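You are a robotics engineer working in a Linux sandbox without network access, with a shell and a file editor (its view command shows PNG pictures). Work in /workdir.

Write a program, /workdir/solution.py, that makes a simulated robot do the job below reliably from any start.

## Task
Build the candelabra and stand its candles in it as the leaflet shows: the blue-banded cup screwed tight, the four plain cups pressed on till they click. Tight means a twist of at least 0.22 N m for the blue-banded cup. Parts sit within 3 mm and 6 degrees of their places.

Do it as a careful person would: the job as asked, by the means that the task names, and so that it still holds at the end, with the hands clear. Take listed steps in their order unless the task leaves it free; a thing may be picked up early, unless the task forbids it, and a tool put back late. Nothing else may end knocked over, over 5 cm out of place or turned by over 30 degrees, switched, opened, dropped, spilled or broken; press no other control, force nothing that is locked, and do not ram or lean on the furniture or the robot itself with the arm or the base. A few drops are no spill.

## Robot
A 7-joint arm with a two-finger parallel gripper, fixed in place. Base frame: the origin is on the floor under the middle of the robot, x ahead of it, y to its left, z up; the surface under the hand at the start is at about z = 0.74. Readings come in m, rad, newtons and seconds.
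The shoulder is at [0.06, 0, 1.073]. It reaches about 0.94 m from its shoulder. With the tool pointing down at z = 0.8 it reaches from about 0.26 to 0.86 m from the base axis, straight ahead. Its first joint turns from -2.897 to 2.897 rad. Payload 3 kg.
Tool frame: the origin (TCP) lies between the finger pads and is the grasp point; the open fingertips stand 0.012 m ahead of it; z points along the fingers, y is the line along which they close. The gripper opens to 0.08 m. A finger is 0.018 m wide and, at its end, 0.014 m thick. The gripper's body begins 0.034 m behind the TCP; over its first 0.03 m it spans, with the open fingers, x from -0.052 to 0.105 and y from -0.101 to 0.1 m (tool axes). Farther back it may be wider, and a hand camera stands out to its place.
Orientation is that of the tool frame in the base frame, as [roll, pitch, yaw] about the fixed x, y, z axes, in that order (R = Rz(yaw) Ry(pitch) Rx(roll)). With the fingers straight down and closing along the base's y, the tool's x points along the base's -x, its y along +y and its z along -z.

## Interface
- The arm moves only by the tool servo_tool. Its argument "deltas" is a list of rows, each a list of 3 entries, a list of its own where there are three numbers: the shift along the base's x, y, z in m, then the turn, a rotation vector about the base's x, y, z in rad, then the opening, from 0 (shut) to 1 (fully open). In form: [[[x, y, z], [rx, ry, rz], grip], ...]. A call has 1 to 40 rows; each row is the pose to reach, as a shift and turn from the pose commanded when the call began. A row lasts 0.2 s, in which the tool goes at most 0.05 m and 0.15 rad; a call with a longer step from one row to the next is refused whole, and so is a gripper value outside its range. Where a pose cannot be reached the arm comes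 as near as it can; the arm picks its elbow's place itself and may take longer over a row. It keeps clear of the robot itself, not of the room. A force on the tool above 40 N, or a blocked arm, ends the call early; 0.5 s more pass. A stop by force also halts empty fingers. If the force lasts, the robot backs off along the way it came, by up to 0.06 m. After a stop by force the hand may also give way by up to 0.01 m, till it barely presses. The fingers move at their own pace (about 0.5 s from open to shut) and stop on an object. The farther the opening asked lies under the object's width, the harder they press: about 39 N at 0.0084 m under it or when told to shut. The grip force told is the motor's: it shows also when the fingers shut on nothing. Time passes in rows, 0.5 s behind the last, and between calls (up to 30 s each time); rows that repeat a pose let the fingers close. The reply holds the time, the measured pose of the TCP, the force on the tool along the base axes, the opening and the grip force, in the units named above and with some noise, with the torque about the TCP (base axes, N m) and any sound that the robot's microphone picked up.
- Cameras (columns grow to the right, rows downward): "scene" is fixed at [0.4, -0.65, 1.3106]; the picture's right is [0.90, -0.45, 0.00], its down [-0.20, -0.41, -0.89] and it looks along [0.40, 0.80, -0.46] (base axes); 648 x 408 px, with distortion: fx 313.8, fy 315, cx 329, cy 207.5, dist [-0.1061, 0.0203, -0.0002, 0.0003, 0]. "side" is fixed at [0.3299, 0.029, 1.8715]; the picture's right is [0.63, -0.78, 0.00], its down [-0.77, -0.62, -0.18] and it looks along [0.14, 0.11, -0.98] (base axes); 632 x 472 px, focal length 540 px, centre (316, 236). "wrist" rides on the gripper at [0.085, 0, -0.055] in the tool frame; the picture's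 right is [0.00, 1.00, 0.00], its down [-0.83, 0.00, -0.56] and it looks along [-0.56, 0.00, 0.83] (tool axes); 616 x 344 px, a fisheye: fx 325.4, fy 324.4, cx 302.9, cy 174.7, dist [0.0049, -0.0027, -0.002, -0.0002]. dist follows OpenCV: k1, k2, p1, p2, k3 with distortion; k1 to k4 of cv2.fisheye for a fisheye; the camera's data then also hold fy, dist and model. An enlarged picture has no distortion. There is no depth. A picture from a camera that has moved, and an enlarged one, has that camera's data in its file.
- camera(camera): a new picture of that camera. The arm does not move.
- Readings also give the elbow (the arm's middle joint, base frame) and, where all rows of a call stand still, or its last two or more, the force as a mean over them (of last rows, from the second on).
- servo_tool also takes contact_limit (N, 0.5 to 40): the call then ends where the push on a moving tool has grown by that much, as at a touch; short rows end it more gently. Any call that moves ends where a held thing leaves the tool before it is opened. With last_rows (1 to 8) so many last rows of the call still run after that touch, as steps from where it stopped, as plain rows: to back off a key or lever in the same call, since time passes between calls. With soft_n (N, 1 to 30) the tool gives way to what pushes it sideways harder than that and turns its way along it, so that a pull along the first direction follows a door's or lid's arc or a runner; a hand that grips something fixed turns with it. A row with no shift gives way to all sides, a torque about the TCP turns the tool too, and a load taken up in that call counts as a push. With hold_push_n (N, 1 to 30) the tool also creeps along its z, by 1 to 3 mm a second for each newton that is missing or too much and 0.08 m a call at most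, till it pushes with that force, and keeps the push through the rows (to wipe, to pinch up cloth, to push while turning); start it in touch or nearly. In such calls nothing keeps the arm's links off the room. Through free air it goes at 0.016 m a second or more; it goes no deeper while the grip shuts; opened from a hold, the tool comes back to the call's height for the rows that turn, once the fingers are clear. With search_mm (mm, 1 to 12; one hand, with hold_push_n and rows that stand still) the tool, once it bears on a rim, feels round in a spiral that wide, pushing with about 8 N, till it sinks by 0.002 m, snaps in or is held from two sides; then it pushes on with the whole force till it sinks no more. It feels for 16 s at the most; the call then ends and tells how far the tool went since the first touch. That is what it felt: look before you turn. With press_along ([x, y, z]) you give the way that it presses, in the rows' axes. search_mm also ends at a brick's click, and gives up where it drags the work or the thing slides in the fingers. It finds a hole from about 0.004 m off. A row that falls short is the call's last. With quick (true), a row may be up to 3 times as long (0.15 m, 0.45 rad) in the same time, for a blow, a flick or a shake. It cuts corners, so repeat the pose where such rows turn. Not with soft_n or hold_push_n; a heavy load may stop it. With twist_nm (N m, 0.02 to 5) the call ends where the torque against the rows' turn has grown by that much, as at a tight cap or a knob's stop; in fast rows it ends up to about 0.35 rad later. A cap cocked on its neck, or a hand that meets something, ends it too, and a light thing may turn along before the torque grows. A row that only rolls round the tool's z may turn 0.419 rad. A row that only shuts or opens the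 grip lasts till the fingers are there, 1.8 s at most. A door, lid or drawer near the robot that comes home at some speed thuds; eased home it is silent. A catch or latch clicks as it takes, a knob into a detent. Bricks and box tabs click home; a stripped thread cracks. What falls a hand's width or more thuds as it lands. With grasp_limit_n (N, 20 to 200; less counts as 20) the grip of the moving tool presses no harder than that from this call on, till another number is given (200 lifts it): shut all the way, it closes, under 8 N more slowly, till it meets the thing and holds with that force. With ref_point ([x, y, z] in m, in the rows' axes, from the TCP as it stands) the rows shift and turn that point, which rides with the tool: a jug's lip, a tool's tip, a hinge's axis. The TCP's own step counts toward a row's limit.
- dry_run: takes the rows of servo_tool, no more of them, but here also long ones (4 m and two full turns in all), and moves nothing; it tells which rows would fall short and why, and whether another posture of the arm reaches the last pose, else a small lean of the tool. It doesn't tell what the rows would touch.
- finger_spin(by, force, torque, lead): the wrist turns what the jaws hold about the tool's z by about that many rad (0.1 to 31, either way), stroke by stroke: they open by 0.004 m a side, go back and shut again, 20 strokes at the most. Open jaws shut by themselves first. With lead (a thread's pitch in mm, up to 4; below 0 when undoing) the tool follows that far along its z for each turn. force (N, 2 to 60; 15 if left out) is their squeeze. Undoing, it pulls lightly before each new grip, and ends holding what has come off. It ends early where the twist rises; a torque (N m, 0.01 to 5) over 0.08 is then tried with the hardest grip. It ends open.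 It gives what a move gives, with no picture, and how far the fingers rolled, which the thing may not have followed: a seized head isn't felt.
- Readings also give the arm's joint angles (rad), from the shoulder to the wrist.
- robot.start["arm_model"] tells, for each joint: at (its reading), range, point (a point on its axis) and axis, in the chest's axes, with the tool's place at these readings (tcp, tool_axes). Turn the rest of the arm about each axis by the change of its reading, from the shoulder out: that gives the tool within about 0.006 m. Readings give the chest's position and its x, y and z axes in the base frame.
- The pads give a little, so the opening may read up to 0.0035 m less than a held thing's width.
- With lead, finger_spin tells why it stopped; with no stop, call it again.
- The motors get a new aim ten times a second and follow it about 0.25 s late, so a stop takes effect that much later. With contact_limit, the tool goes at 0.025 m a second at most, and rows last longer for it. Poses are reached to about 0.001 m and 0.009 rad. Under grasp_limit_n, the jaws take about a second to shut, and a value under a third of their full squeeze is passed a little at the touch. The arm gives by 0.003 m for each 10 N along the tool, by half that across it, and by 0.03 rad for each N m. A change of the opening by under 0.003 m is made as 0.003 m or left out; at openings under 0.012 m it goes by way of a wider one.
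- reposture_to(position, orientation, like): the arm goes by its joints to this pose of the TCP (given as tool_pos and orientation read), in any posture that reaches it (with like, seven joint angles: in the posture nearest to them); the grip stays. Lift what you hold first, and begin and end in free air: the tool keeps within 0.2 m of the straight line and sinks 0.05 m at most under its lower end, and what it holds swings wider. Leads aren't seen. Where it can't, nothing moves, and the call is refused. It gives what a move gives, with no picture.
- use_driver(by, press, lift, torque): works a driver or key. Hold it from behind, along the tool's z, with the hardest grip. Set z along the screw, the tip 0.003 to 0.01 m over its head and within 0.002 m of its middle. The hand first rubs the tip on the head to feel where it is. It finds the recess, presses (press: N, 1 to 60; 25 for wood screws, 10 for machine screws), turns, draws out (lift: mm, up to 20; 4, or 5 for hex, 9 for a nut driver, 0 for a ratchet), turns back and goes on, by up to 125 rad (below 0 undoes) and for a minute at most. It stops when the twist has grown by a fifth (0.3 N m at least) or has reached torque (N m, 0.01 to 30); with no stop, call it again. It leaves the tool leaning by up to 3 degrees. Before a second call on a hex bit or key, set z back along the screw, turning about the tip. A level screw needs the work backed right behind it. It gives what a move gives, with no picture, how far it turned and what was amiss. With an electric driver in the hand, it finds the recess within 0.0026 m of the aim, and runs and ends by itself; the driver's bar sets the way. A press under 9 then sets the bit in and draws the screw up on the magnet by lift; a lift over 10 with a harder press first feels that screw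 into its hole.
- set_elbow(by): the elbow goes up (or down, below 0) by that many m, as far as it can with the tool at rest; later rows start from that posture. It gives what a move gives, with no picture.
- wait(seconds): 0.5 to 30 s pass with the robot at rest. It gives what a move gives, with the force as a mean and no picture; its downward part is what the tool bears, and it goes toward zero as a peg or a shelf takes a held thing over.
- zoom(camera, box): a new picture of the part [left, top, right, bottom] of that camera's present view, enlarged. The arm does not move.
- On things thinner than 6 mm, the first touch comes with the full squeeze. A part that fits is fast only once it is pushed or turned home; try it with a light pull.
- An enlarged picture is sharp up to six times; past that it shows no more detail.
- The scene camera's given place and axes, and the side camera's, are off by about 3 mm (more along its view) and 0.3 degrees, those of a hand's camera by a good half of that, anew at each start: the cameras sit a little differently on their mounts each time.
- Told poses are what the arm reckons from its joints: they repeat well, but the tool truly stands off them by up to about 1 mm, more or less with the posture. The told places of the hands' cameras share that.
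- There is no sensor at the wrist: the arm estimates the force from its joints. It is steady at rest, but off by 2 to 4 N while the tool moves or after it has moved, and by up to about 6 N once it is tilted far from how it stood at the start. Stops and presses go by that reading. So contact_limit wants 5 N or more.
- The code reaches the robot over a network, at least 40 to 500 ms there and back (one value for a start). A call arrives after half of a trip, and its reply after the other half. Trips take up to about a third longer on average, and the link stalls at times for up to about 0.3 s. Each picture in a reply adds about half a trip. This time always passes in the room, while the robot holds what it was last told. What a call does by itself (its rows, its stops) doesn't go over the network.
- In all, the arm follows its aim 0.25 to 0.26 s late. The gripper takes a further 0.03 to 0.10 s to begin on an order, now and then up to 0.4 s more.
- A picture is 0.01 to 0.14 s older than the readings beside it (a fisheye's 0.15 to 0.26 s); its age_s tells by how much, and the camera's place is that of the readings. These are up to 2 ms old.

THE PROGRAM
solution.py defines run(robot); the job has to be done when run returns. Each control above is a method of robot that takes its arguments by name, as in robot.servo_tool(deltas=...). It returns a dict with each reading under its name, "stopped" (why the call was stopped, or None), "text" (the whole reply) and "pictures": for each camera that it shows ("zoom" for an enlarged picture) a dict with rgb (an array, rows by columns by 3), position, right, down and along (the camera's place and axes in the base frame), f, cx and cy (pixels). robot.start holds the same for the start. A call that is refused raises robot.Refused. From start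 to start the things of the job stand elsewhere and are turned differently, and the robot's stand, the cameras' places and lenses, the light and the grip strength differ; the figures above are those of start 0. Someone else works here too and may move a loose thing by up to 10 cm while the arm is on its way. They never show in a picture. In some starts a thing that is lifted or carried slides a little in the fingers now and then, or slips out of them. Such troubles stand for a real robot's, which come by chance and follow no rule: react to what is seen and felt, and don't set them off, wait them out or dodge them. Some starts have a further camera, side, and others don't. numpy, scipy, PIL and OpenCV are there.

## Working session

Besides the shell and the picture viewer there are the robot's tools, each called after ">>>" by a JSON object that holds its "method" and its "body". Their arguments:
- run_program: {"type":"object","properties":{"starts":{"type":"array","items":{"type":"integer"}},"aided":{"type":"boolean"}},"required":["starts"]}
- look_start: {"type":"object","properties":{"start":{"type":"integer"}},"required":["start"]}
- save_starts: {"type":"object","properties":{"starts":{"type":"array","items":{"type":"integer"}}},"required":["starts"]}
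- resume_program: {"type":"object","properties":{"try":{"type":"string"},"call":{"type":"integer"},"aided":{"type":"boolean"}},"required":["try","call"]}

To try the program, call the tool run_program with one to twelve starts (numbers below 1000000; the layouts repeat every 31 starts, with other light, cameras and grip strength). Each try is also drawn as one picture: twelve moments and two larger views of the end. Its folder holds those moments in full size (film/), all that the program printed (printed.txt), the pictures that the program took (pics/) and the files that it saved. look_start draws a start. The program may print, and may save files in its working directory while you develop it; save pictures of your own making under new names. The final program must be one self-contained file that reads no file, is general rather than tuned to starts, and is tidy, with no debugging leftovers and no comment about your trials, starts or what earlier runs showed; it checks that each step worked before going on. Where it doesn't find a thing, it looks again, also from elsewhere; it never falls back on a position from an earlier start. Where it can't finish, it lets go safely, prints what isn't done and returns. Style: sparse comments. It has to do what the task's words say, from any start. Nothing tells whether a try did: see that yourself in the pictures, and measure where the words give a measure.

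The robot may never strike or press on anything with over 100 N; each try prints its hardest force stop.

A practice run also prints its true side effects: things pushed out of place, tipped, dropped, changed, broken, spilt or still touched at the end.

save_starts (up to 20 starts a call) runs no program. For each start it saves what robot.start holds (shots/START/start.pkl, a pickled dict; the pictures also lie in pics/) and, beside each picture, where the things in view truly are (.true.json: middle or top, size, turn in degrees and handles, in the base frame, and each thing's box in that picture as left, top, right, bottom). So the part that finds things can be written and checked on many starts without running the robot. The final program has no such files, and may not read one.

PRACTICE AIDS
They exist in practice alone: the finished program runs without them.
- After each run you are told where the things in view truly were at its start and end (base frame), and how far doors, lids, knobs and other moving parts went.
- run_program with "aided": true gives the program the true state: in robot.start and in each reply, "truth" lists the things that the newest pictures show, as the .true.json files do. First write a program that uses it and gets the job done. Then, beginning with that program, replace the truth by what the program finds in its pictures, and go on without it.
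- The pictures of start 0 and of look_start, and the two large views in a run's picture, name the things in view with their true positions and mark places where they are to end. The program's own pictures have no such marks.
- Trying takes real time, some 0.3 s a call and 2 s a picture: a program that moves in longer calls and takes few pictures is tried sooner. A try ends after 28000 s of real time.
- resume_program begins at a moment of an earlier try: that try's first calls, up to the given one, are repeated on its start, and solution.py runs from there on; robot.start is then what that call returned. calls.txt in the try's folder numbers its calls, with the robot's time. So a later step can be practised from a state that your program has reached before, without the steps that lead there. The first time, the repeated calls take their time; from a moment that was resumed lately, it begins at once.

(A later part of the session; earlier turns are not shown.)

```bash
cd /workdir && cat src/i_hand.py
```

```text
class Misjudged(Trouble):
    """From close by, a part turns out to stand or lie otherwise than was thought."""


class Grip(NamedTuple):
    """The hand's pose and opening round a part, and the part's pose in the tool's frame once it is held."""
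    pose: Pose = None
    opening: float = 0.0
    hold: Pose = None
    cost: float = np.inf


def girth(kind, hold):
    """A part's width between the pads."""
    if abs(hold.axis[1]) < 0.15:
        return kind.span * MM
    x, y, _ = hold.point(kind.model.surface).T
    return np.ptp(y[np.abs(x) < 9 * MM])


def jaws(kind, hold):
    return girth(kind, hold) + (24 if kind.model is BRANCH else 10) * MM


def grips(part, tilts):
    """The ways to take a part squarely, with these tilts of the hand."""
    kind, toward = part.kind, heading(-part.pose.axis)
    if part.lying:
        ways = [(toward, tilt) for tilt in tilts] + [(toward + np.pi, 0)] * (0 in tilts)
    elif kind.model is BRANCH:
        ways = [(heading(part.pose.R[:, 0]) + a * DEG, 0) for a in range(45, 360, 90)]
    else:
        ways = [(a * DEG, tilt) for tilt in tilts for a in range(0, 360, 15)]
    found = []
    for (facing, tilt), higher in product(ways, (0, 3, 6)):
        R = tool_axes(facing, tilt * DEG)
        pose = Pose(part.pose.along(kind.grip * MM) + UP * higher * MM - R[:, 2] * Hand.PAD, R)
        hold = pose.inverse() @ part.pose
        found.append(Grip(pose, jaws(kind, hold), hold, 1.5 * higher + abs(tilt - tilts[0]) / 3))
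    return found


def pinches(part, shoulder):
    """Any grip, however askew, at which the pads meet a part at about opposite points."""
    ways = list(product(range(0, 360, 15), (0, 15, -15, 30, -30, -45), [0]))
    if apart(part.centre, shoulder) > 0.8:
        inward = heading(shoulder - part.centre) / DEG
        ways += product(inward + np.arange(-24, 25, 8), (-34, -38, -42, -48), (-150, -135, -45, -30, 30, 45, 135, 150))
    surface, found = part.surface[::5], []
    passing = np.vstack([surface - UP * lower * MM for lower in range(0, 50, 8)])
    for (facing, tilt, spin), share, higher in product(ways, (0.4, 0.55, 0.7, 0.85), (0, 3, 6)):
        R = tool_axes(facing * DEG, tilt * DEG) @ turn(UP * spin * DEG)
        pose = Pose(part.pose.along(share * part.kind.model.height) - R[:, 2] * (Hand.PAD + higher * MM), R)
        x, y, z = (points := pose.local(surface)).T
        between = points[(np.abs(x) < 9 * MM) & (z < 9.5 * MM)]
        low, high = between[:, 1].min(initial=0), between[:, 1].max(initial=0)
        if not low < 0 < high or high - low < 0.7 * part.kind.span * MM or z.min() < -31 * MM:
            continue
        left, right = (between[np.abs(between[:, 1] - end) < 0.6 * MM].mean(0) for end in (low, high))
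        skew, pose = np.arccos(unit(right - left)[1]), pose.shifted(R[:, 1] * (low + high) / 2)
        x, y, z = pose.local(passing).T
        opening = 2 * np.abs(y[(np.abs(x) < 10 * MM) & (z < 12 * MM)]).max() + 8 * MM
        if skew < 28 * DEG and opening < Arm.OPEN + 3 * MM:
            lever = np.hypot(*pose.local(part.centre)[::2])
            cost = higher + 20 * skew + 400 * lever + abs(tilt) / 8 + 5 * bool(spin)
            found.append(Grip(pose, min(opening, Arm.OPEN), pose.inverse() @ part.pose, cost))
    return found


def alike(a, b):
    """Whether two poses are turned about the same way."""
    return np.trace(a.R.T @ b.R) > 2.85


def squared(hold):
    """The same hold of a round part, rolled so that its x axis is on the side the fingers point to."""
    x = unit(np.cross(hold.axis, np.cross([1e-3, 0, 1], hold.axis)))
    return Pose(hold.p, np.c_[x, np.cross(hold.axis, x), hold.axis])


def remembered(outlook):
    """Works an outlook out only once for holds that are much alike."""
    known = {}

    def recall(hold):
        key = tuple(np.round(hold.axis, 1))
        if key not in known:
            known[key] = outlook(hold)
        return known[key]

    return recall


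class Hand:
    """Looks at parts, takes them, carries them and puts them down."""
    PAD = 3 * MM
    HOVER = 55 * MM
    TURNING = (30, 20, 10)

    def __init__(self, arm, camera, room):
        self.arm, self.camera, self.room = arm, camera, room
        self.part = self.hold = None
        self.failed = []

    def lowest_route(self, relief, goal):
        points, routes = hand_points(round(self.arm.width / MM))[::3], []
        if self.part:
            points = np.vstack([points, self.hold.point(self.part.kind.model.surface[::7])])
        base = max(self.arm.pose.p[2], goal.p[2])
        for z in np.arange(base, max(base + 0.01, self.room.table + 0.5), 0.04):
            path, q = self.arm.route(goal, z)
            if relief.passable(path, q, points):
                routes.append((relief.crowding(path, q, np.vstack([points, WRIST_SWEEP])), path))
                if not routes[-1][0]:
                    break
        if not routes:
            raise OutOfReach("there is no free way")
        return min(routes, key=lambda route: route[0])[1]

    def can_sink(self, relief, goal):
        """Whether the arm, in the posture that it has come to, gets down to goal as freely as was planned."""
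        arm = self.arm
        way = [Pose(p, goal.R) for p in np.linspace(goal.p, arm.pose.p, 6)]
        (q, slack), planned = arm.chain.solve(way, arm.q, 7), arm.chain.solve(way)[0]
        if slack.min() < 0.02 or abs(q[0, 2] - planned[0, 2]) > (1.3 if self.part else 0.7):
            return False
        return (relief.arm_within(q).sum(1) <= 1.5 * relief.arm_within(planned).sum(1))[:4].all()

    def travel(self, goal, sink=HOVER):
        """Goes up, across and down to goal, in a posture from which the hand can sink that much farther."""
        arm, relief, safe = self.arm, self.room.relief(), self.room.table + Room.SAFE
        (q,), (slack,) = arm.chain.solve([goal])
        if slack < 0:
            raise OutOfReach("the place is out of reach")
        try:
            arm.move(*self.lowest_route(relief, goal))
            twisted = not self.can_sink(relief, goal.shifted(-UP * sink))
        except OutOfReach:
            twisted = True
        if twisted:
            (top, _), highest = arm.lifted(goal, q, safe)
            arm.rise_to(safe)
            if not arm.reposture(*highest):
                raise Trouble("the arm found no way there")
            arm.move(top, goal)
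        elif np.linalg.norm(arm.pose.p - goal.p) > 2 * MM:
            arm.move(goal)

    def risks(self, relief, poses, opening, rise=HOVER):
        """Costs of poses, with those set back that went wrong before or lie far from the present one."""
        risk = relief.risks(poses, opening, rise)
        for i, pose in enumerate(poses):
            risk[i] += 0.6 * np.arccos(np.clip((np.trace(pose.R.T @ self.arm.pose.R) - 1) / 2, -1, 1))
            failures = sum(apart(pose.p, bad.p) < 12 * MM and alike(pose, bad) for bad in self.failed)
            risk[i] += min(9 * failures, 15)
        return risk

    def sight(self, part, spread, free, turns=(0,), on_pin=False):
        """Finds a part anew near where it is thought to be: beside it or, on a pin, above it."""
        model = part.kind.model
        view = self.camera.close(part.centre, np.hypot(model.radius, model.height / 2) + spread)
        poses = [part.pose.turned(UP * a * DEG, part.centre) for a in turns]
        ways = [UP, view.camera.R[:, 0] / 2] if on_pin else np.eye(3)[:2]
        if model is BALL and not on_pin:
            match = find_ball(view, part.centre, spread)
        else:
            match = locate([view], model, poses, free, spread, ways)
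        for rise in (7, -7) if match.score < 0.9 and model is not BALL and not on_pin else ():
            if part.surface[:, 2].min() + rise * MM > self.room.table - 3 * MM:
                other = locate([view], model, [pose.shifted(UP * rise * MM) for pose in poses], free, spread)
                match = other if other.score > match.score + 0.07 else match
        return match.pose if match.score > part.kind.least else None

    def face(self, part, distance, slant, other_than=()):
        """Brings the camera to where it has a free view of a part."""
        relief, point = self.room.relief(), part.centre
        poses = [self.camera.aimed(point, distance + farther, a * DEG, (slant - less) * DEG)
                 for farther, less in ((0, 0), (0.05, 14), (0.15, 14)) for a in range(0, 360, 20)]
        risk = self.risks(relief, poses, self.arm.width, 0)
        risk = np.where(risk < Relief.BLOCKED, risk + np.repeat([0, 6, 12], 18), np.inf)
        for i, pose in enumerate(poses):
            ray = unit(pose.point(self.camera.mount.p) - point)
            risk[i] += 15 * relief.within(point + np.outer(np.arange(0.06, 0.2, 0.004), ray))[2].any()
            risk[i] += 12 * any(pose.R[:, 1] @ seen.R[:, 1] > 0.5 for seen in other_than)
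        if risk.min() == np.inf:
            raise Trouble(f"the {part.kind.name} cannot be looked at")
        self.travel(poses[risk.argmin()], 0)
        return poses[risk.argmin()]

    def best_grip(self, part, tilts, outlook=None, relief=None):
        """The grip that costs least, together with the outlook of what it is taken for.
        Without tilts any pinch will do, even one that may graze something."""
        options = grips(part, tilts) if tilts else pinches(part, self.arm.chain.shoulder)
        risk = self.risks(relief or self.room.relief(part), [g.pose for g in options], [g.opening for g in options])
        best = Grip()
        for i in np.argsort(risk + [grip.cost for grip in options]):
            cost = risk[i] + options[i].cost
            if risk[i] < Relief.BLOCKED * (1 if tilts else 2.5) and cost < best.cost:
                cost += outlook(options[i].hold) if outlook else 0
                best = min(best, options[i]._replace(cost=cost), key=lambda grip: grip.cost)
        return best

    def grasp(self, part, tilts, outlook=None):
        """Shuts the fingers on a part, after a last look from just above it."""
        arm, kind = self.arm, part.kind
        for looks in range(4):
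            grip = self.best_grip(part, tilts, outlook)
            if grip.pose is None:
                raise Trouble(f"the {kind.name} cannot be gripped")
            above = grip.pose.shifted(UP * self.HOVER)
            if looks and np.linalg.norm(above.p - arm.pose.p) < 15 * MM and alike(above, arm.pose):
                break
            self.failed.append(grip.pose)
            self.travel(above)
            self.failed.pop()
            pose = self.sight(part, 12 * MM, looseness(part), (0, -7, 7) if part.lying or kind.model is BRANCH else (0,))
            if pose is None:
                self.room.loose.remove(part)
                raise Trouble(f"the {kind.name} is no longer where it was")
            part.pose, earlier = pose, part.pose
            if abs(pose.axis @ earlier.axis) < 0.9:
                raise Misjudged(f"the {kind.name} has rolled over")
        else:
            raise Trouble(f"no grip on the {kind.name} could be settled on")
        self.failed.append(grip.pose)
        arm.opening = grip.opening
        arm.move(above, above)
        if arm.feel(grip.pose, 8, 0.025):
            arm.rise(self.HOVER)
            raise Trouble(f"the fingers met something beside the {kind.name}")
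        arm.fingers(0)
        if not (kind.span - (7 if tilts else 14)) * MM < arm.width < girth(kind, grip.hold) + (3 if tilts else 8) * MM:
            arm.fingers(grip.opening)
            arm.rise(self.HOVER)
            raise Trouble(f"the fingers missed the {kind.name}")
        self.room.loose.remove(part)
        self.part, self.hold = part, grip.hold
        self.failed.pop()

    def take(self, part, tilts, outlook=None):
        self.grasp(part, tilts, outlook)
        self.arm.rise(self.HOVER, 0.06)

    def review(self):
        """Sees how the held part sits in the fingers."""
        arm, kind = self.arm, self.part.kind
        model = BARE_CANDLE if kind.model is CANDLE else kind.model
        if arm.width < kind.span * MM / 2:
            raise Dropped(f"the {kind.name} slipped out of the fingers")
        size = np.hypot(model.radius, model.height / 2)
        view = self.camera.close(arm.pose.point(self.hold.along(model.height / 2)), min(size, 0.06) + 8 * MM)
        pose, pads, (x, y, z) = arm.pose @ self.hold, arm.pose.along(self.PAD), arm.pose.R.T
        turns = [x * DEG * (3 if model is PAN else 1), y * 4 * DEG, z * 2 * DEG]
        free = freedom([x * MM, y * MM / 2, z * 2 * MM], turns, pose.along(model.height / 2) - pads)
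        pitches = [0] if model is BALL else [0, -3, 3, -6, 6, -10, 10, -15, 15, -22, 22]
        rolls = [0, -4, 4, -8, 8] if model is PAN else [0]
        starts = [pose.turned((y * pitch + x * roll) * DEG, pads) for pitch, roll in product(pitches, rolls)]
        matches = [refine([view], model, start, free) for start in [pose] + scan(view, model, starts, 14 * MM, [z, y / 10], 5)]
        match = max(matches[1:], key=lambda m: m.score, default=matches[0])
        match = match if match.score > matches[0].score + 0.03 else matches[0]
        if match.score < 0.5:
            raise Trouble(f"the {kind.name} does not show in the fingers as it should")
        self.hold = arm.pose.inverse() @ match.pose

    def aligned(self, hand, goal):
        """The pose next to hand that puts the held part's bottom and axis onto goal's."""
        part = hand @ self.hold
        swing = Rotation.align_vectors([goal.axis], [part.axis])[0].as_rotvec()
        return hand.turned(swing, part.p).shifted(goal.p - part.p)

    def release(self, rise=HOVER):
        """Opens the fingers and leaves the part where it is."""
        part, part.pose = self.part, self.arm.pose @ self.hold
        self.part = None
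        self.arm.fingers(jaws(part.kind, self.hold))
        self.arm.rise(rise)
        return part

    def best_rest(self, part, hold, lean, tilts, extra=()):
        """Where to put a part down with that lean, so that it can be taken with these tilts of the hand."""
        relief, opening, best = self.room.relief(part, extra=extra), jaws(part.kind, hold), (np.inf, None, None)
        for rank, place in enumerate(self.room.clearings(part)):
            if 1.5 * rank > best[0]:
                break
            rests = [resting(part.kind, place, self.room.table, lean * DEG, a * DEG) for a in range(0, 360, 20)]
            if 25 < lean < 155:
                after = [grips(Part(part.kind, rest), tilts[:1])[1] for rest in rests]
                later = relief.risks([grip.pose for grip in after], after[0].opening)
            else:
                later = np.full(len(rests), self.best_grip(Part(part.kind, rests[0]), tilts, None, relief).cost)
            for drop in (0, 3, 6, 12, 21):
                poses = [rest.shifted(UP * drop * MM) @ squared(hold).inverse() for rest in rests]
                risk = self.risks(relief, poses, opening)
                cost = np.where((risk < Relief.BLOCKED) & (later < Relief.BLOCKED), risk + later, np.inf)
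                cost += 1.5 * rank + 2 * drop
                if cost.min() < best[0]:
                    best = cost.min(), poses[cost.argmin()], rests[cost.argmin()].shifted(UP * drop * MM)
                if best[0] < 2 * drop + 20:
                    break
        return best

    def put_down(self, lean, tilts, extra=(), look=True):
        _, pose, rest = self.best_rest(self.part, self.hold, lean, tilts, extra)
        if pose is None:
            raise Trouble(f"there is no free place for the {self.part.kind.name}")
        self.travel(pose.shifted(UP * self.HOVER))
        if look:
            self.review()
        pose = self.aligned(pose, rest)
        lowest = pose.point(hand_points(round(jaws(self.part.kind, self.hold) / MM)))[:, 2].min()
        pose = pose.shifted(UP * max(-0.5 * MM, self.room.table + 1.5 * MM - lowest))
        self.arm.move(pose.shifted(UP * 10 * MM), speed=0.08)
        if self.arm.feel(pose, 7, 0.01) and self.arm.pose.p[2] > pose.p[2] + 3 * MM:
            self.arm.feel(pose, 9, 0.01)
        part = self.release()
        toward = heading(part.pose.axis if part.lying else part.pose.R[:, 0])
        part.pose = resting(part.kind, part.centre, self.room.table, lean * DEG, toward)
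        self.room.loose.append(part)
```

```bash
cd /workdir && cat src/a_base.py src/b_shapes.py src/c_parts.py src/d_view.py
```

```text
"""Builds the candelabra and stands its candles in it, guided by the wrist camera."""
from contextlib import suppress
from functools import cache, cached_property
from itertools import product
from typing import NamedTuple

import cv2
import numpy as np
from scipy import ndimage
from scipy.spatial.transform import Rotation, Slerp

MM = 1e-3
DEG = np.pi / 180
UP = np.array([0.0, 0.0, 1.0])


class Trouble(Exception):
    """A step did not work out; it may be tried again."""


def unit(v):
    v = np.asarray(v, float)
    return v / (np.linalg.norm(v, axis=-1, keepdims=True) + 1e-12)


def turn(vector):
    return Rotation.from_rotvec(vector).as_matrix()


def turn_between(old, new):
    return Rotation.from_matrix(new @ old.T).as_rotvec()


def level(angle):
    return np.array([np.cos(angle), np.sin(angle), 0.0])


def heading(v):
    return np.arctan2(v[1], v[0])


def wrap(angle, period=2 * np.pi):
    return (angle + period / 2) % period - period / 2


def apart(a, b):
    """Distance seen from above."""
    return np.hypot(a[0] - b[0], a[1] - b[1])


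def at_height(p, z):
    return np.array([p[0], p[1], z])


def on_sphere(count):
    """Evenly spread directions, from straight down to straight up."""
    z = np.linspace(-1, 1, count + 2)[1:-1]
    angle, r = np.arange(count) * 2.39996, np.sqrt(1 - z * z)
    return np.c_[r * np.cos(angle), r * np.sin(angle), z]


class Pose(NamedTuple):
    p: np.ndarray
    R: np.ndarray = np.eye(3)

    @property
    def axis(self):
        return self.R[:, 2]

    @property
    def lean(self):
        return np.arccos(np.clip(self.R[2, 2], -1, 1))

    def __matmul__(self, other):
        return Pose(self.point(other.p), self.R @ other.R)

    def inverse(self):
        return Pose(-self.p @ self.R, self.R.T)

    def point(self, local):
        return self.p + np.asarray(local) @ self.R.T

    def local(self, point):
        return (point - self.p) @ self.R

    def along(self, distance):
        return self.p + self.axis * distance

    def shifted(self, by):
        return Pose(self.p + by, self.R)

    def turned(self, vector, about):
        R = turn(vector)
        return Pose(about + R @ (self.p - about), R @ self.R)


class Shape:
    """A turned part, given by its section in mm: (radius, height), from the bottom's middle
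    outward, up, and inward again. The corners listed in rings show as edges from any side."""

    def __init__(self, section, rings=(), seen=(0, np.inf)):
        self.section = np.array(section, float) * MM
        self.rings = self.section[list(rings)]
        self.seen = np.array(seen) * MM
        self.radius, self.height = self.section.max(0)
        solid = np.zeros((int(self.height / MM * 4) + 9, int(self.radius / MM * 4) + 9), np.uint8)
        cv2.fillPoly(solid, [np.round(self.section / MM * 4 + 4).astype(np.int32)], 1)
        solid[:, :4] = solid[:, 4:5]
        self.solid = cv2.erode(solid, np.ones((3, 3))) > 0
        points, normals = [], []
        for a, b in zip(self.section[:-1], self.section[1:]):
            count = max(2, int(np.linalg.norm(b - a) / (0.8 * MM)))
            points += list(np.linspace(a, b, count))
            normals += [unit([b[1] - a[1], a[0] - b[0]])] * count
        self.points, self.normals = np.array(points), np.array(normals)

    def edges(self, eye, step):
        """Points and directions of the edges that show from eye, all in the part's frame."""
        far, facing = np.hypot(*eye[:2]) + 1e-9, heading(eye)
        (r, h), (nr, nh) = self.points.T, self.normals.T
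        angles = np.arange(0, 2 * np.pi, min(step / self.radius, 0.3))
        front = nr[:, None] * (far * np.cos(angles) - r[:, None]) + (nh * (eye[2] - h))[:, None] > 0
        i, j = np.nonzero(front[1:] != front[:-1])
        corner = np.abs(r[i + 1] - r[i]) + np.abs(h[i + 1] - h[i]) < 1e-9
        circles = [np.c_[r[i], h[i], angles[j]][corner]]
        for ring in self.rings:
            circles.append(np.c_[np.tile(ring, (len(angles), 1)), angles])
        cr, ch, ca = np.unique(np.vstack(circles), axis=0).T
        every = np.maximum(1, np.sqrt(self.radius / np.maximum(cr, MM))).astype(int)
        keep = (np.round(ca / angles[1]) % every == 0) & (cr > MM)
        cr, ch, ca = cr[keep], ch[keep], ca[keep] + facing
        X = np.c_[cr * np.cos(ca), cr * np.sin(ca), ch]
        T = np.c_[-np.sin(ca), np.cos(ca), 0 * ca]
        cosine = (r - nh * (eye[2] - h) / np.where(nr == 0, 1e-9, nr)) / far
        flank = np.nonzero(np.abs(cosine) < 1)[0]
        if len(flank):
            shown = 0.8 * MM * np.hypot(far, 1e-9) / np.linalg.norm(eye - [0, 0, self.height / 2])
            flank = flank[::max(1, int(step / max(shown, 0.2 * MM)))]
            a = facing + np.r_[1, -1][:, None] * np.arccos(cosine[flank])
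            a, k = a.ravel(), np.tile(flank, 2)
            X = np.vstack([X, np.c_[r[k] * np.cos(a), r[k] * np.sin(a), h[k]]])
            T = np.vstack([T, np.c_[-nh[k] * np.cos(a), -nh[k] * np.sin(a), nr[k]]])
        ray = unit(eye - X)
        walk = np.arange(0.8 * MM, np.hypot(2 * self.radius, self.height), 0.8 * MM)
        Q = X[:, None] + ray[:, None] * walk[:, None]
        rows = np.clip(Q[..., 2] / MM * 4 + 4.5, 0, self.solid.shape[0] - 1).astype(int)
        cols = np.clip(np.hypot(Q[..., 0], Q[..., 1]) / MM * 4 + 4.5, 0, self.solid.shape[1] - 1).astype(int)
        keep = ~self.solid[rows, cols].any(1) & (np.abs((T * ray).sum(1)) < 0.995)
        keep &= (X[:, 2] >= self.seen[0]) & (X[:, 2] <= self.seen[1])
        return X[keep], T[keep]

    @cached_property
    def surface(self):
        angles = np.arange(0, 2 * np.pi, 1.4 * MM / self.radius)
        r, h = self.points.T[:, :, None]
        return np.stack([r * np.cos(angles), r * np.sin(angles), h + 0 * angles], -1).reshape(-1, 3)


class Group:
    """Several turned parts with parallel axes, each with its place in mm."""

    def __init__(self, *members):
        self.members = [(shape, np.array(place, float) * MM) for shape, place in members]
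        self.radius = max(shape.radius + np.hypot(*place[:2]) for shape, place in self.members)
        self.height = max(shape.height + place[2] for shape, place in self.members)
        self.surface = np.vstack([shape.surface + place for shape, place in self.members])

    def edges(self, eye, step):
        found = [(shape.edges(eye - place, step), place) for shape, place in self.members]
        return np.vstack([X + place for (X, _), place in found]), np.vstack([T for (_, T), _ in found])


CUP_FOOT = [(0, 10), (4.2, 10), (4.2, 1), (5.2, 0), (9.4, 0), (9.3, 3), (7.9, 6), (8.4, 11), (13.7, 17)]
CUP_MOUTH = [(14.1, 35), (15.5, 36.7), (15.5, 38), (12.5, 38), (11.3, 35), (11.3, 18), (0, 18)]

FOOT = Shape([(0, 0), (62.8, 0), (62.8, 4.5), (40, 11), (20, 20.5), (20, 26), (0, 26)], rings=(2,))
ROD = Shape([(0, 0), (3.8, 0), (3.8, 175), (4, 175.3), (4, 186.6), (3, 189), (0, 189)], rings=(5,), seen=(175.2, 190))
STEM = Shape([(4.6, 1.5), (6, 0), (17.8, 0), (17.8, 3), (18.8, 10.5), (21.5, 19.5), (26.1, 37.3), (28, 47),
              (26.5, 54), (23.6, 59.2), (18.9, 63.3), (13, 66.3), (13, 70), (6, 70), (4.6, 68.5), (4.6, 1.5)],
             rings=(2, 12, 13, 14))
COLLAR = Shape([(4.4, 1.2), (5.6, 0), (16, 0), (16, 4), (13, 7), (16, 10), (16, 14), (5.6, 14), (4.4, 12.8),
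                (4.4, 1.2)], rings=(6, 7, 8))
HUB = Shape([(4.4, 1.2), (5.6, 0), (13, 0), (13, 30), (5.6, 30), (4.4, 28.8), (4.4, 1.2)], rings=(3, 4, 5))
SEAT = Shape([(0, 14), (4, 14), (11.8, 17), (12, 20), (4, 20), (4, 32.5), (2.8, 35), (0, 35)],
             rings=(3, 6), seen=(16, 36))
BALL = Shape([(4.6, 1.6), (6.2, 0), (10, 0.6), (14, 3.7), (17.2, 9), (18.4, 16), (17.2, 23), (14, 28.3),
              (10, 31.4), (6.2, 32), (4.6, 30.3), (4.6, 1.6)], rings=(10,))
GLOBE = Shape([(18.4 * np.sin(a), 18.4 - 18.4 * np.cos(a)) for a in np.linspace(0, np.pi, 25)])
PAN = Shape([(4.6, 0), (12, 0), (27.5, 7), (27.7, 10), (20, 6.3), (4.6, 4.5), (4.6, 0)], rings=(3, 4))
CUP = Shape(CUP_FOOT + CUP_MOUTH, rings=(4, 8, 11, 12))
BLUE_CUP = Shape(CUP_FOOT + [(17.7, 18.8), (17.9, 31), (14, 31)] + CUP_MOUTH, rings=(4, 14, 15))
BARE_CANDLE = Shape([(0, 0), (10.5, 0), (10.5, 85.7), (3, 100), (0, 100)])
CANDLE = Shape(BARE_CANDLE.section / MM, seen=(22, 101))
PEG = Shape([(0, 20), (4, 20), (4, 32.5), (2.8, 35), (0, 35)], rings=(3,), seen=(25, 36))
ARM_KNOT = Shape([(0, 0), (5, 0), (5, 32), (0, 32)])
ARM_ENDS = [88 * level(k * 90 * DEG) for k in range(4)]
BRANCH = Group((HUB, (0, 0, 0)), *((SEAT, end) for end in ARM_ENDS))
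BRANCH.surface = np.vstack([BRANCH.surface] + [ARM_KNOT.surface[::3] + (end * share - 15 * UP) * MM
                                               for end in ARM_ENDS for share in np.arange(0.15, 0.9, 0.06)])
STAND = Group((FOOT, (0, 0, 0)), (ROD, (0, 0, 0)))


class Kind(NamedTuple):
    """least: the share of its outline that has to show.
    grip: where the pads take it, above its bottom, and span: its width there, in mm.
    tilts: of the hand that fits it, and rests: the leans at which it stays put, in degrees.
    perch: its bottom's height on the table and on its wooden holder, in mm."""
    name: str
    model: Shape
    colour: str
    least: float
    grip: float = 0
    span: float = 0
    tilts: tuple = (0, 12, -12, 22, -22)
    rests: tuple = (0,)
    perch: tuple = (0, 8)


KINDS = {kind.name: kind for kind in (
    Kind("foot", STAND, "brass", 0.42),
    Kind("stem", STEM, "china", 0.55, 46, 56, (-39,), (0, 78, 180)),
    Kind("collar", COLLAR, "brass", 0.6, 12, 32, (-39,), (0, 90)),
    Kind("branch", BRANCH, "brass", 0.42, 24, 26, (0,), perch=(15, 23)),
    Kind("ball", BALL, "china", 0.4, 17, 37, rests=(0, 90)),
    Kind("pan", PAN, "china", 0.65, 8.5, 55.5, rests=(0, 180), perch=(0, 20)),
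    Kind("blue-banded cup", BLUE_CUP, "banded", 0.52, 25, 36, (0,), (0, 66, 90, 180)),
    Kind("plain cup", CUP, "brass", 0.58, 24, 30, rests=(0, 87.5, 180)),
    Kind("blue candle", CANDLE, "blue", 0.7, 77, 21, rests=(0, 90), perch=(0, 6)),
    Kind("cream candle", CANDLE, "cream", 0.75, 77, 21, rests=(0, 90), perch=(0, 6)))}


class Part:
    def __init__(self, kind, pose):
        self.kind, self.pose = kind, pose

    @property
    def centre(self):
        return self.pose.along(self.kind.model.height / 2)

    @property
    def surface(self):
        return self.pose.point(self.kind.model.surface)

    @property
    def upright(self):
        return self.pose.lean < 25 * DEG

    @property
    def lying(self):
        return 25 * DEG <= self.pose.lean <= 155 * DEG

    @property
    def rest(self):
        """The nearest lean at which it stays put on the table."""
        return min(self.kind.rests, key=lambda lean: abs(lean * DEG - self.pose.lean))


def resting(kind, place, support, lean, toward):
    """The pose of a part that rests on the level support with its middle over place."""
    R = turn(UP * toward) @ turn([0, lean, 0])
    pose = Pose(place - R[:, 2] * kind.model.height / 2, R)
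    return pose.shifted(UP * (support - pose.point(kind.model.surface)[:, 2].min()))


def lookup(image, u, v):
    """Bilinear samples of an image at arrays of columns and rows."""
    shape = np.shape(u)
    count = int(np.prod(shape))
    flat = [np.resize(np.asarray(a, np.float32).ravel(), (count // 1024 + 1, 1024)) for a in (u, v)]
    out = cv2.remap(image, *flat, cv2.INTER_LINEAR, borderMode=cv2.BORDER_REPLICATE)
    return out.reshape(-1, *image.shape[2:])[:count].reshape(shape + image.shape[2:])


class View:
    """A picture with its camera. hidden(points) tells which points the hand covers."""

    def __init__(self, picture, camera, hidden=None):
        self.rgb = np.asarray(picture["rgb"])[..., :3]
        self.camera, self.eye, self.hidden = camera, camera.p, hidden
        self.f, self.fy = picture["f"], picture.get("fy") or picture["f"]
        self.centre = picture["cx"] - 0.5, picture["cy"] - 0.5
        self.fisheye = picture["dist"] if picture.get("model") == "fisheye" else None
        logs = np.log(cv2.GaussianBlur(self.rgb.astype(np.float32), (0, 0), 0.8) + 8)
        r, g, b = logs.transpose(2, 0, 1)
        self.tones = np.dstack([r - g, g - b, g])
        self.contrast = np.dstack([2 * (r - g), 1.5 * (g - b), (r + g + b) / 3])

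    def bent(self, angle):
        return angle * np.polyval([*self.fisheye[::-1], 1], angle ** 2)

    def project(self, points):
        d = self.camera.local(points)
        if self.fisheye is None:
            scale = 1 / np.maximum(d[..., 2], 1e-6)
        else:
            off = np.hypot(d[..., 0], d[..., 1]) + 1e-12
            scale = self.bent(np.arctan2(off, d[..., 2])) / off
        return self.centre[0] + self.f * scale * d[..., 0], self.centre[1] + self.fy * scale * d[..., 1]

    def ray(self, u, v):
        x, y = (u - self.centre[0]) / self.f, (v - self.centre[1]) / self.fy
        z = np.ones_like(x)
        if self.fisheye is not None:
            off = np.hypot(x, y) + 1e-12
            z = off / np.tan(off * off / self.bent(off))
        return unit(np.stack([x, y, z], -1)) @ self.camera.R.T

    def on_level(self, u, v, z):
        ray = self.ray(u, v)
        return self.eye + ray * ((z - self.eye[2]) / np.minimum(ray[..., 2:], -1e-3))

    def inside(self, u, v, margin=2):
        rows, cols = self.rgb.shape[:2]
        return (u >= margin) & (u <= cols - 1 - margin) & (v >= margin) & (v <= rows - 1 - margin)

    def shows(self, points):
        seen = self.inside(*self.project(points), margin=4)
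        return seen & ~self.hidden(points) if self.hidden else seen

    def pixel(self, point):
        """The size of a pixel at that point."""
        return np.linalg.norm(point - self.eye) / self.f

    def outline(self, model, pose, step):
        """The model's visible edge points, with the directions along and across the edges."""
        X, T = model.edges(pose.local(self.eye), step)
        X, T = pose.point(X), T @ pose.R.T
        seen = self.shows(X)
        ray = unit(X[seen] - self.eye)
        across = unit(np.cross(T[seen], ray))
        return X[seen], np.cross(ray, across), across

    def crossings(self, X, along, across, reach):
        """Offsets and strengths of the edges that run like the model's within reach of its points."""
        pixel = max(self.pixel(X.mean(0)), 0.08 * MM)
        count = int(reach / pixel) + 4
        s = np.arange(-count, count + 1) * pixel
        side = np.array([-2.0, 0.0, 2.0]) * pixel
        strip = X[:, None, None] + across[:, None, None] * s[:, None, None] + along[:, None, None] * side[:, None]
        tones = lookup(self.contrast, *self.project(strip))
        mean = tones.mean(2)
        rise = np.linalg.norm(mean[:, 2:] - mean[:, :-2], axis=-1)
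        slant = np.linalg.norm(tones[:, 1:-1, 2] - tones[:, 1:-1, 0], axis=-1) / 2
        a, b, c = rise[:, :-2], rise[:, 1:-1], rise[:, 2:]
        peak = (b >= a) & (b > c) & (slant[:, 1:-1] < 0.5 * b)
        offset = s[2:-2] + pixel * np.clip(0.5 * (a - c) / np.minimum(a - 2 * b + c, -1e-9), -0.5, 0.5)
        floor = 0.012 + np.percentile(rise, 30, axis=1, keepdims=True)
        over = np.maximum(b - floor, 0)
        return offset, peak * over / (over + 0.04)


class Match(NamedTuple):
    pose: Pose
    score: float


def freedom(shifts, turns=(), lever=(0, 0, 0)):
    """The ways a pose may change, each vector as long as the change to be expected.
    The lever leads from the point that it turns about to the model's middle."""
    return np.array([np.r_[s, 0, 0, 0] for s in shifts] + [np.r_[np.cross(t, lever), t] for t in turns]).T


def refine(views, model, pose, free, reach=2 * MM):
    """Draws the model onto the pictures' edges. The score is the share of its outline that is there."""
    pivot, moved, score = model.height / 2, np.zeros(free.shape[1]), 0.0
    for span in (reach, reach / 2, 0.6 * MM):
        centre = pose.along(pivot)
        slopes, offsets, strengths, grains = [], [], [], []
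        for view in views:
            X, along, across = view.outline(model, pose, max(1.2 * MM, 3 * view.pixel(centre)))
            if len(X) < 8:
                continue
            offset, strength = view.crossings(X, along, across, 1.5 * span + view.pixel(centre))
            best = np.argsort(-strength, axis=1)[:, :6]
            offsets.append(np.take_along_axis(offset, best, 1))
            strengths.append(np.take_along_axis(strength, best, 1))
            slopes.append(np.c_[across, np.cross(X - centre, across)] @ free)
            grains.append(np.full(len(X), max(0.22 * MM, 0.7 * view.pixel(centre))))
        if not slopes:
            return Match(pose, 0.0)
        J, offset, strength, grain = np.vstack(slopes), np.vstack(offsets), np.vstack(strengths), np.hstack(grains)
        change, index = np.zeros(free.shape[1]), np.arange(len(J))
        for width in np.geomspace(span, span / 3, 8):
            width = np.maximum(width, grain)
            pull = strength * np.exp(-0.5 * ((offset - (J @ change)[:, None]) / width[:, None]) ** 2)
            pick = pull.argmax(1)
            weight = pull[index, pick] / (4 * width) ** 2
            change = np.linalg.solve(J.T @ (J * weight[:, None]) + np.eye(len(change)),
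                                     J.T @ (weight * offset[index, pick]) - moved)
        moved += change
        step = free @ change
        pose = pose.turned(step[3:], centre).shifted(step[:3])
        near = np.abs(offset - (J @ change)[:, None]) < 1.6 * grain[:, None]
        score = np.minimum(1, 2 * (strength * near).max(1)).mean()
    return Match(pose, score)


def scan(view, model, poses, spread, ways=np.eye(3)[:2], keep=3):
    """Slides each pose over a grid of shifts and returns those that best meet the picture's edges."""
    centre = poses[0].along(model.height / 2)
    pitch = max(spread / 22, 0.8 * MM, view.pixel(centre))
    smooth = cv2.GaussianBlur(view.contrast, (0, 0), max(0.5, 0.55 * pitch / view.pixel(centre)))
    gx, gy = (cv2.Sobel(smooth, -1, *d) * (pitch / view.pixel(centre) / 4) for d in ((1, 0), (0, 1)))
    xx, yy, xy = (gx * gx).sum(2), (gy * gy).sum(2), (gx * gy).sum(2)
    size = np.hypot(xx - yy, 2 * xy) + 1e-9
    weight = np.sqrt(size) / (np.sqrt(size) + 0.08) / size
    field = np.dstack([(xx - yy) * weight, 2 * xy * weight])
    ticks = np.arange(-round(spread / pitch), round(spread / pitch) + 1) * pitch
    shifts = np.stack(np.meshgrid(ticks, ticks), -1) @ np.asarray(ways)
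    found = []
    for pose in poses:
        X, _, across = view.outline(model, pose, max(3 * MM, 2 * pitch))
        if len(X) < 8:
            continue
        u, v = view.project(X)
        u2, v2 = view.project(X + across * MM)
        angle = 2 * np.arctan2(v2 - v, u2 - u)
        U, V = view.project(X + shifts[:, :, None])
        agree = (lookup(field, U, V) * np.c_[np.cos(angle), np.sin(angle)]).sum(-1)
        score = (np.maximum(agree, 0) * view.inside(U, V)).mean(-1)
        for i, j in zip(*np.nonzero(score == ndimage.maximum_filter(score, 5))):
            found.append(Match(pose.shifted(shifts[i, j]), score[i, j]))
    return [match.pose for match in sorted(found, key=lambda m: -m.score)[:keep]]


def locate(views, model, poses, free, spread, ways=np.eye(3)[:2], keep=3):
    starts = scan(views[0], model, poses, spread, ways, keep)
    matches = [refine(views, model, pose, free, max(1.5 * MM, spread / 20)) for pose in starts]
    return max(matches, key=lambda m: m.score, default=Match(poses[0], 0.0))
```

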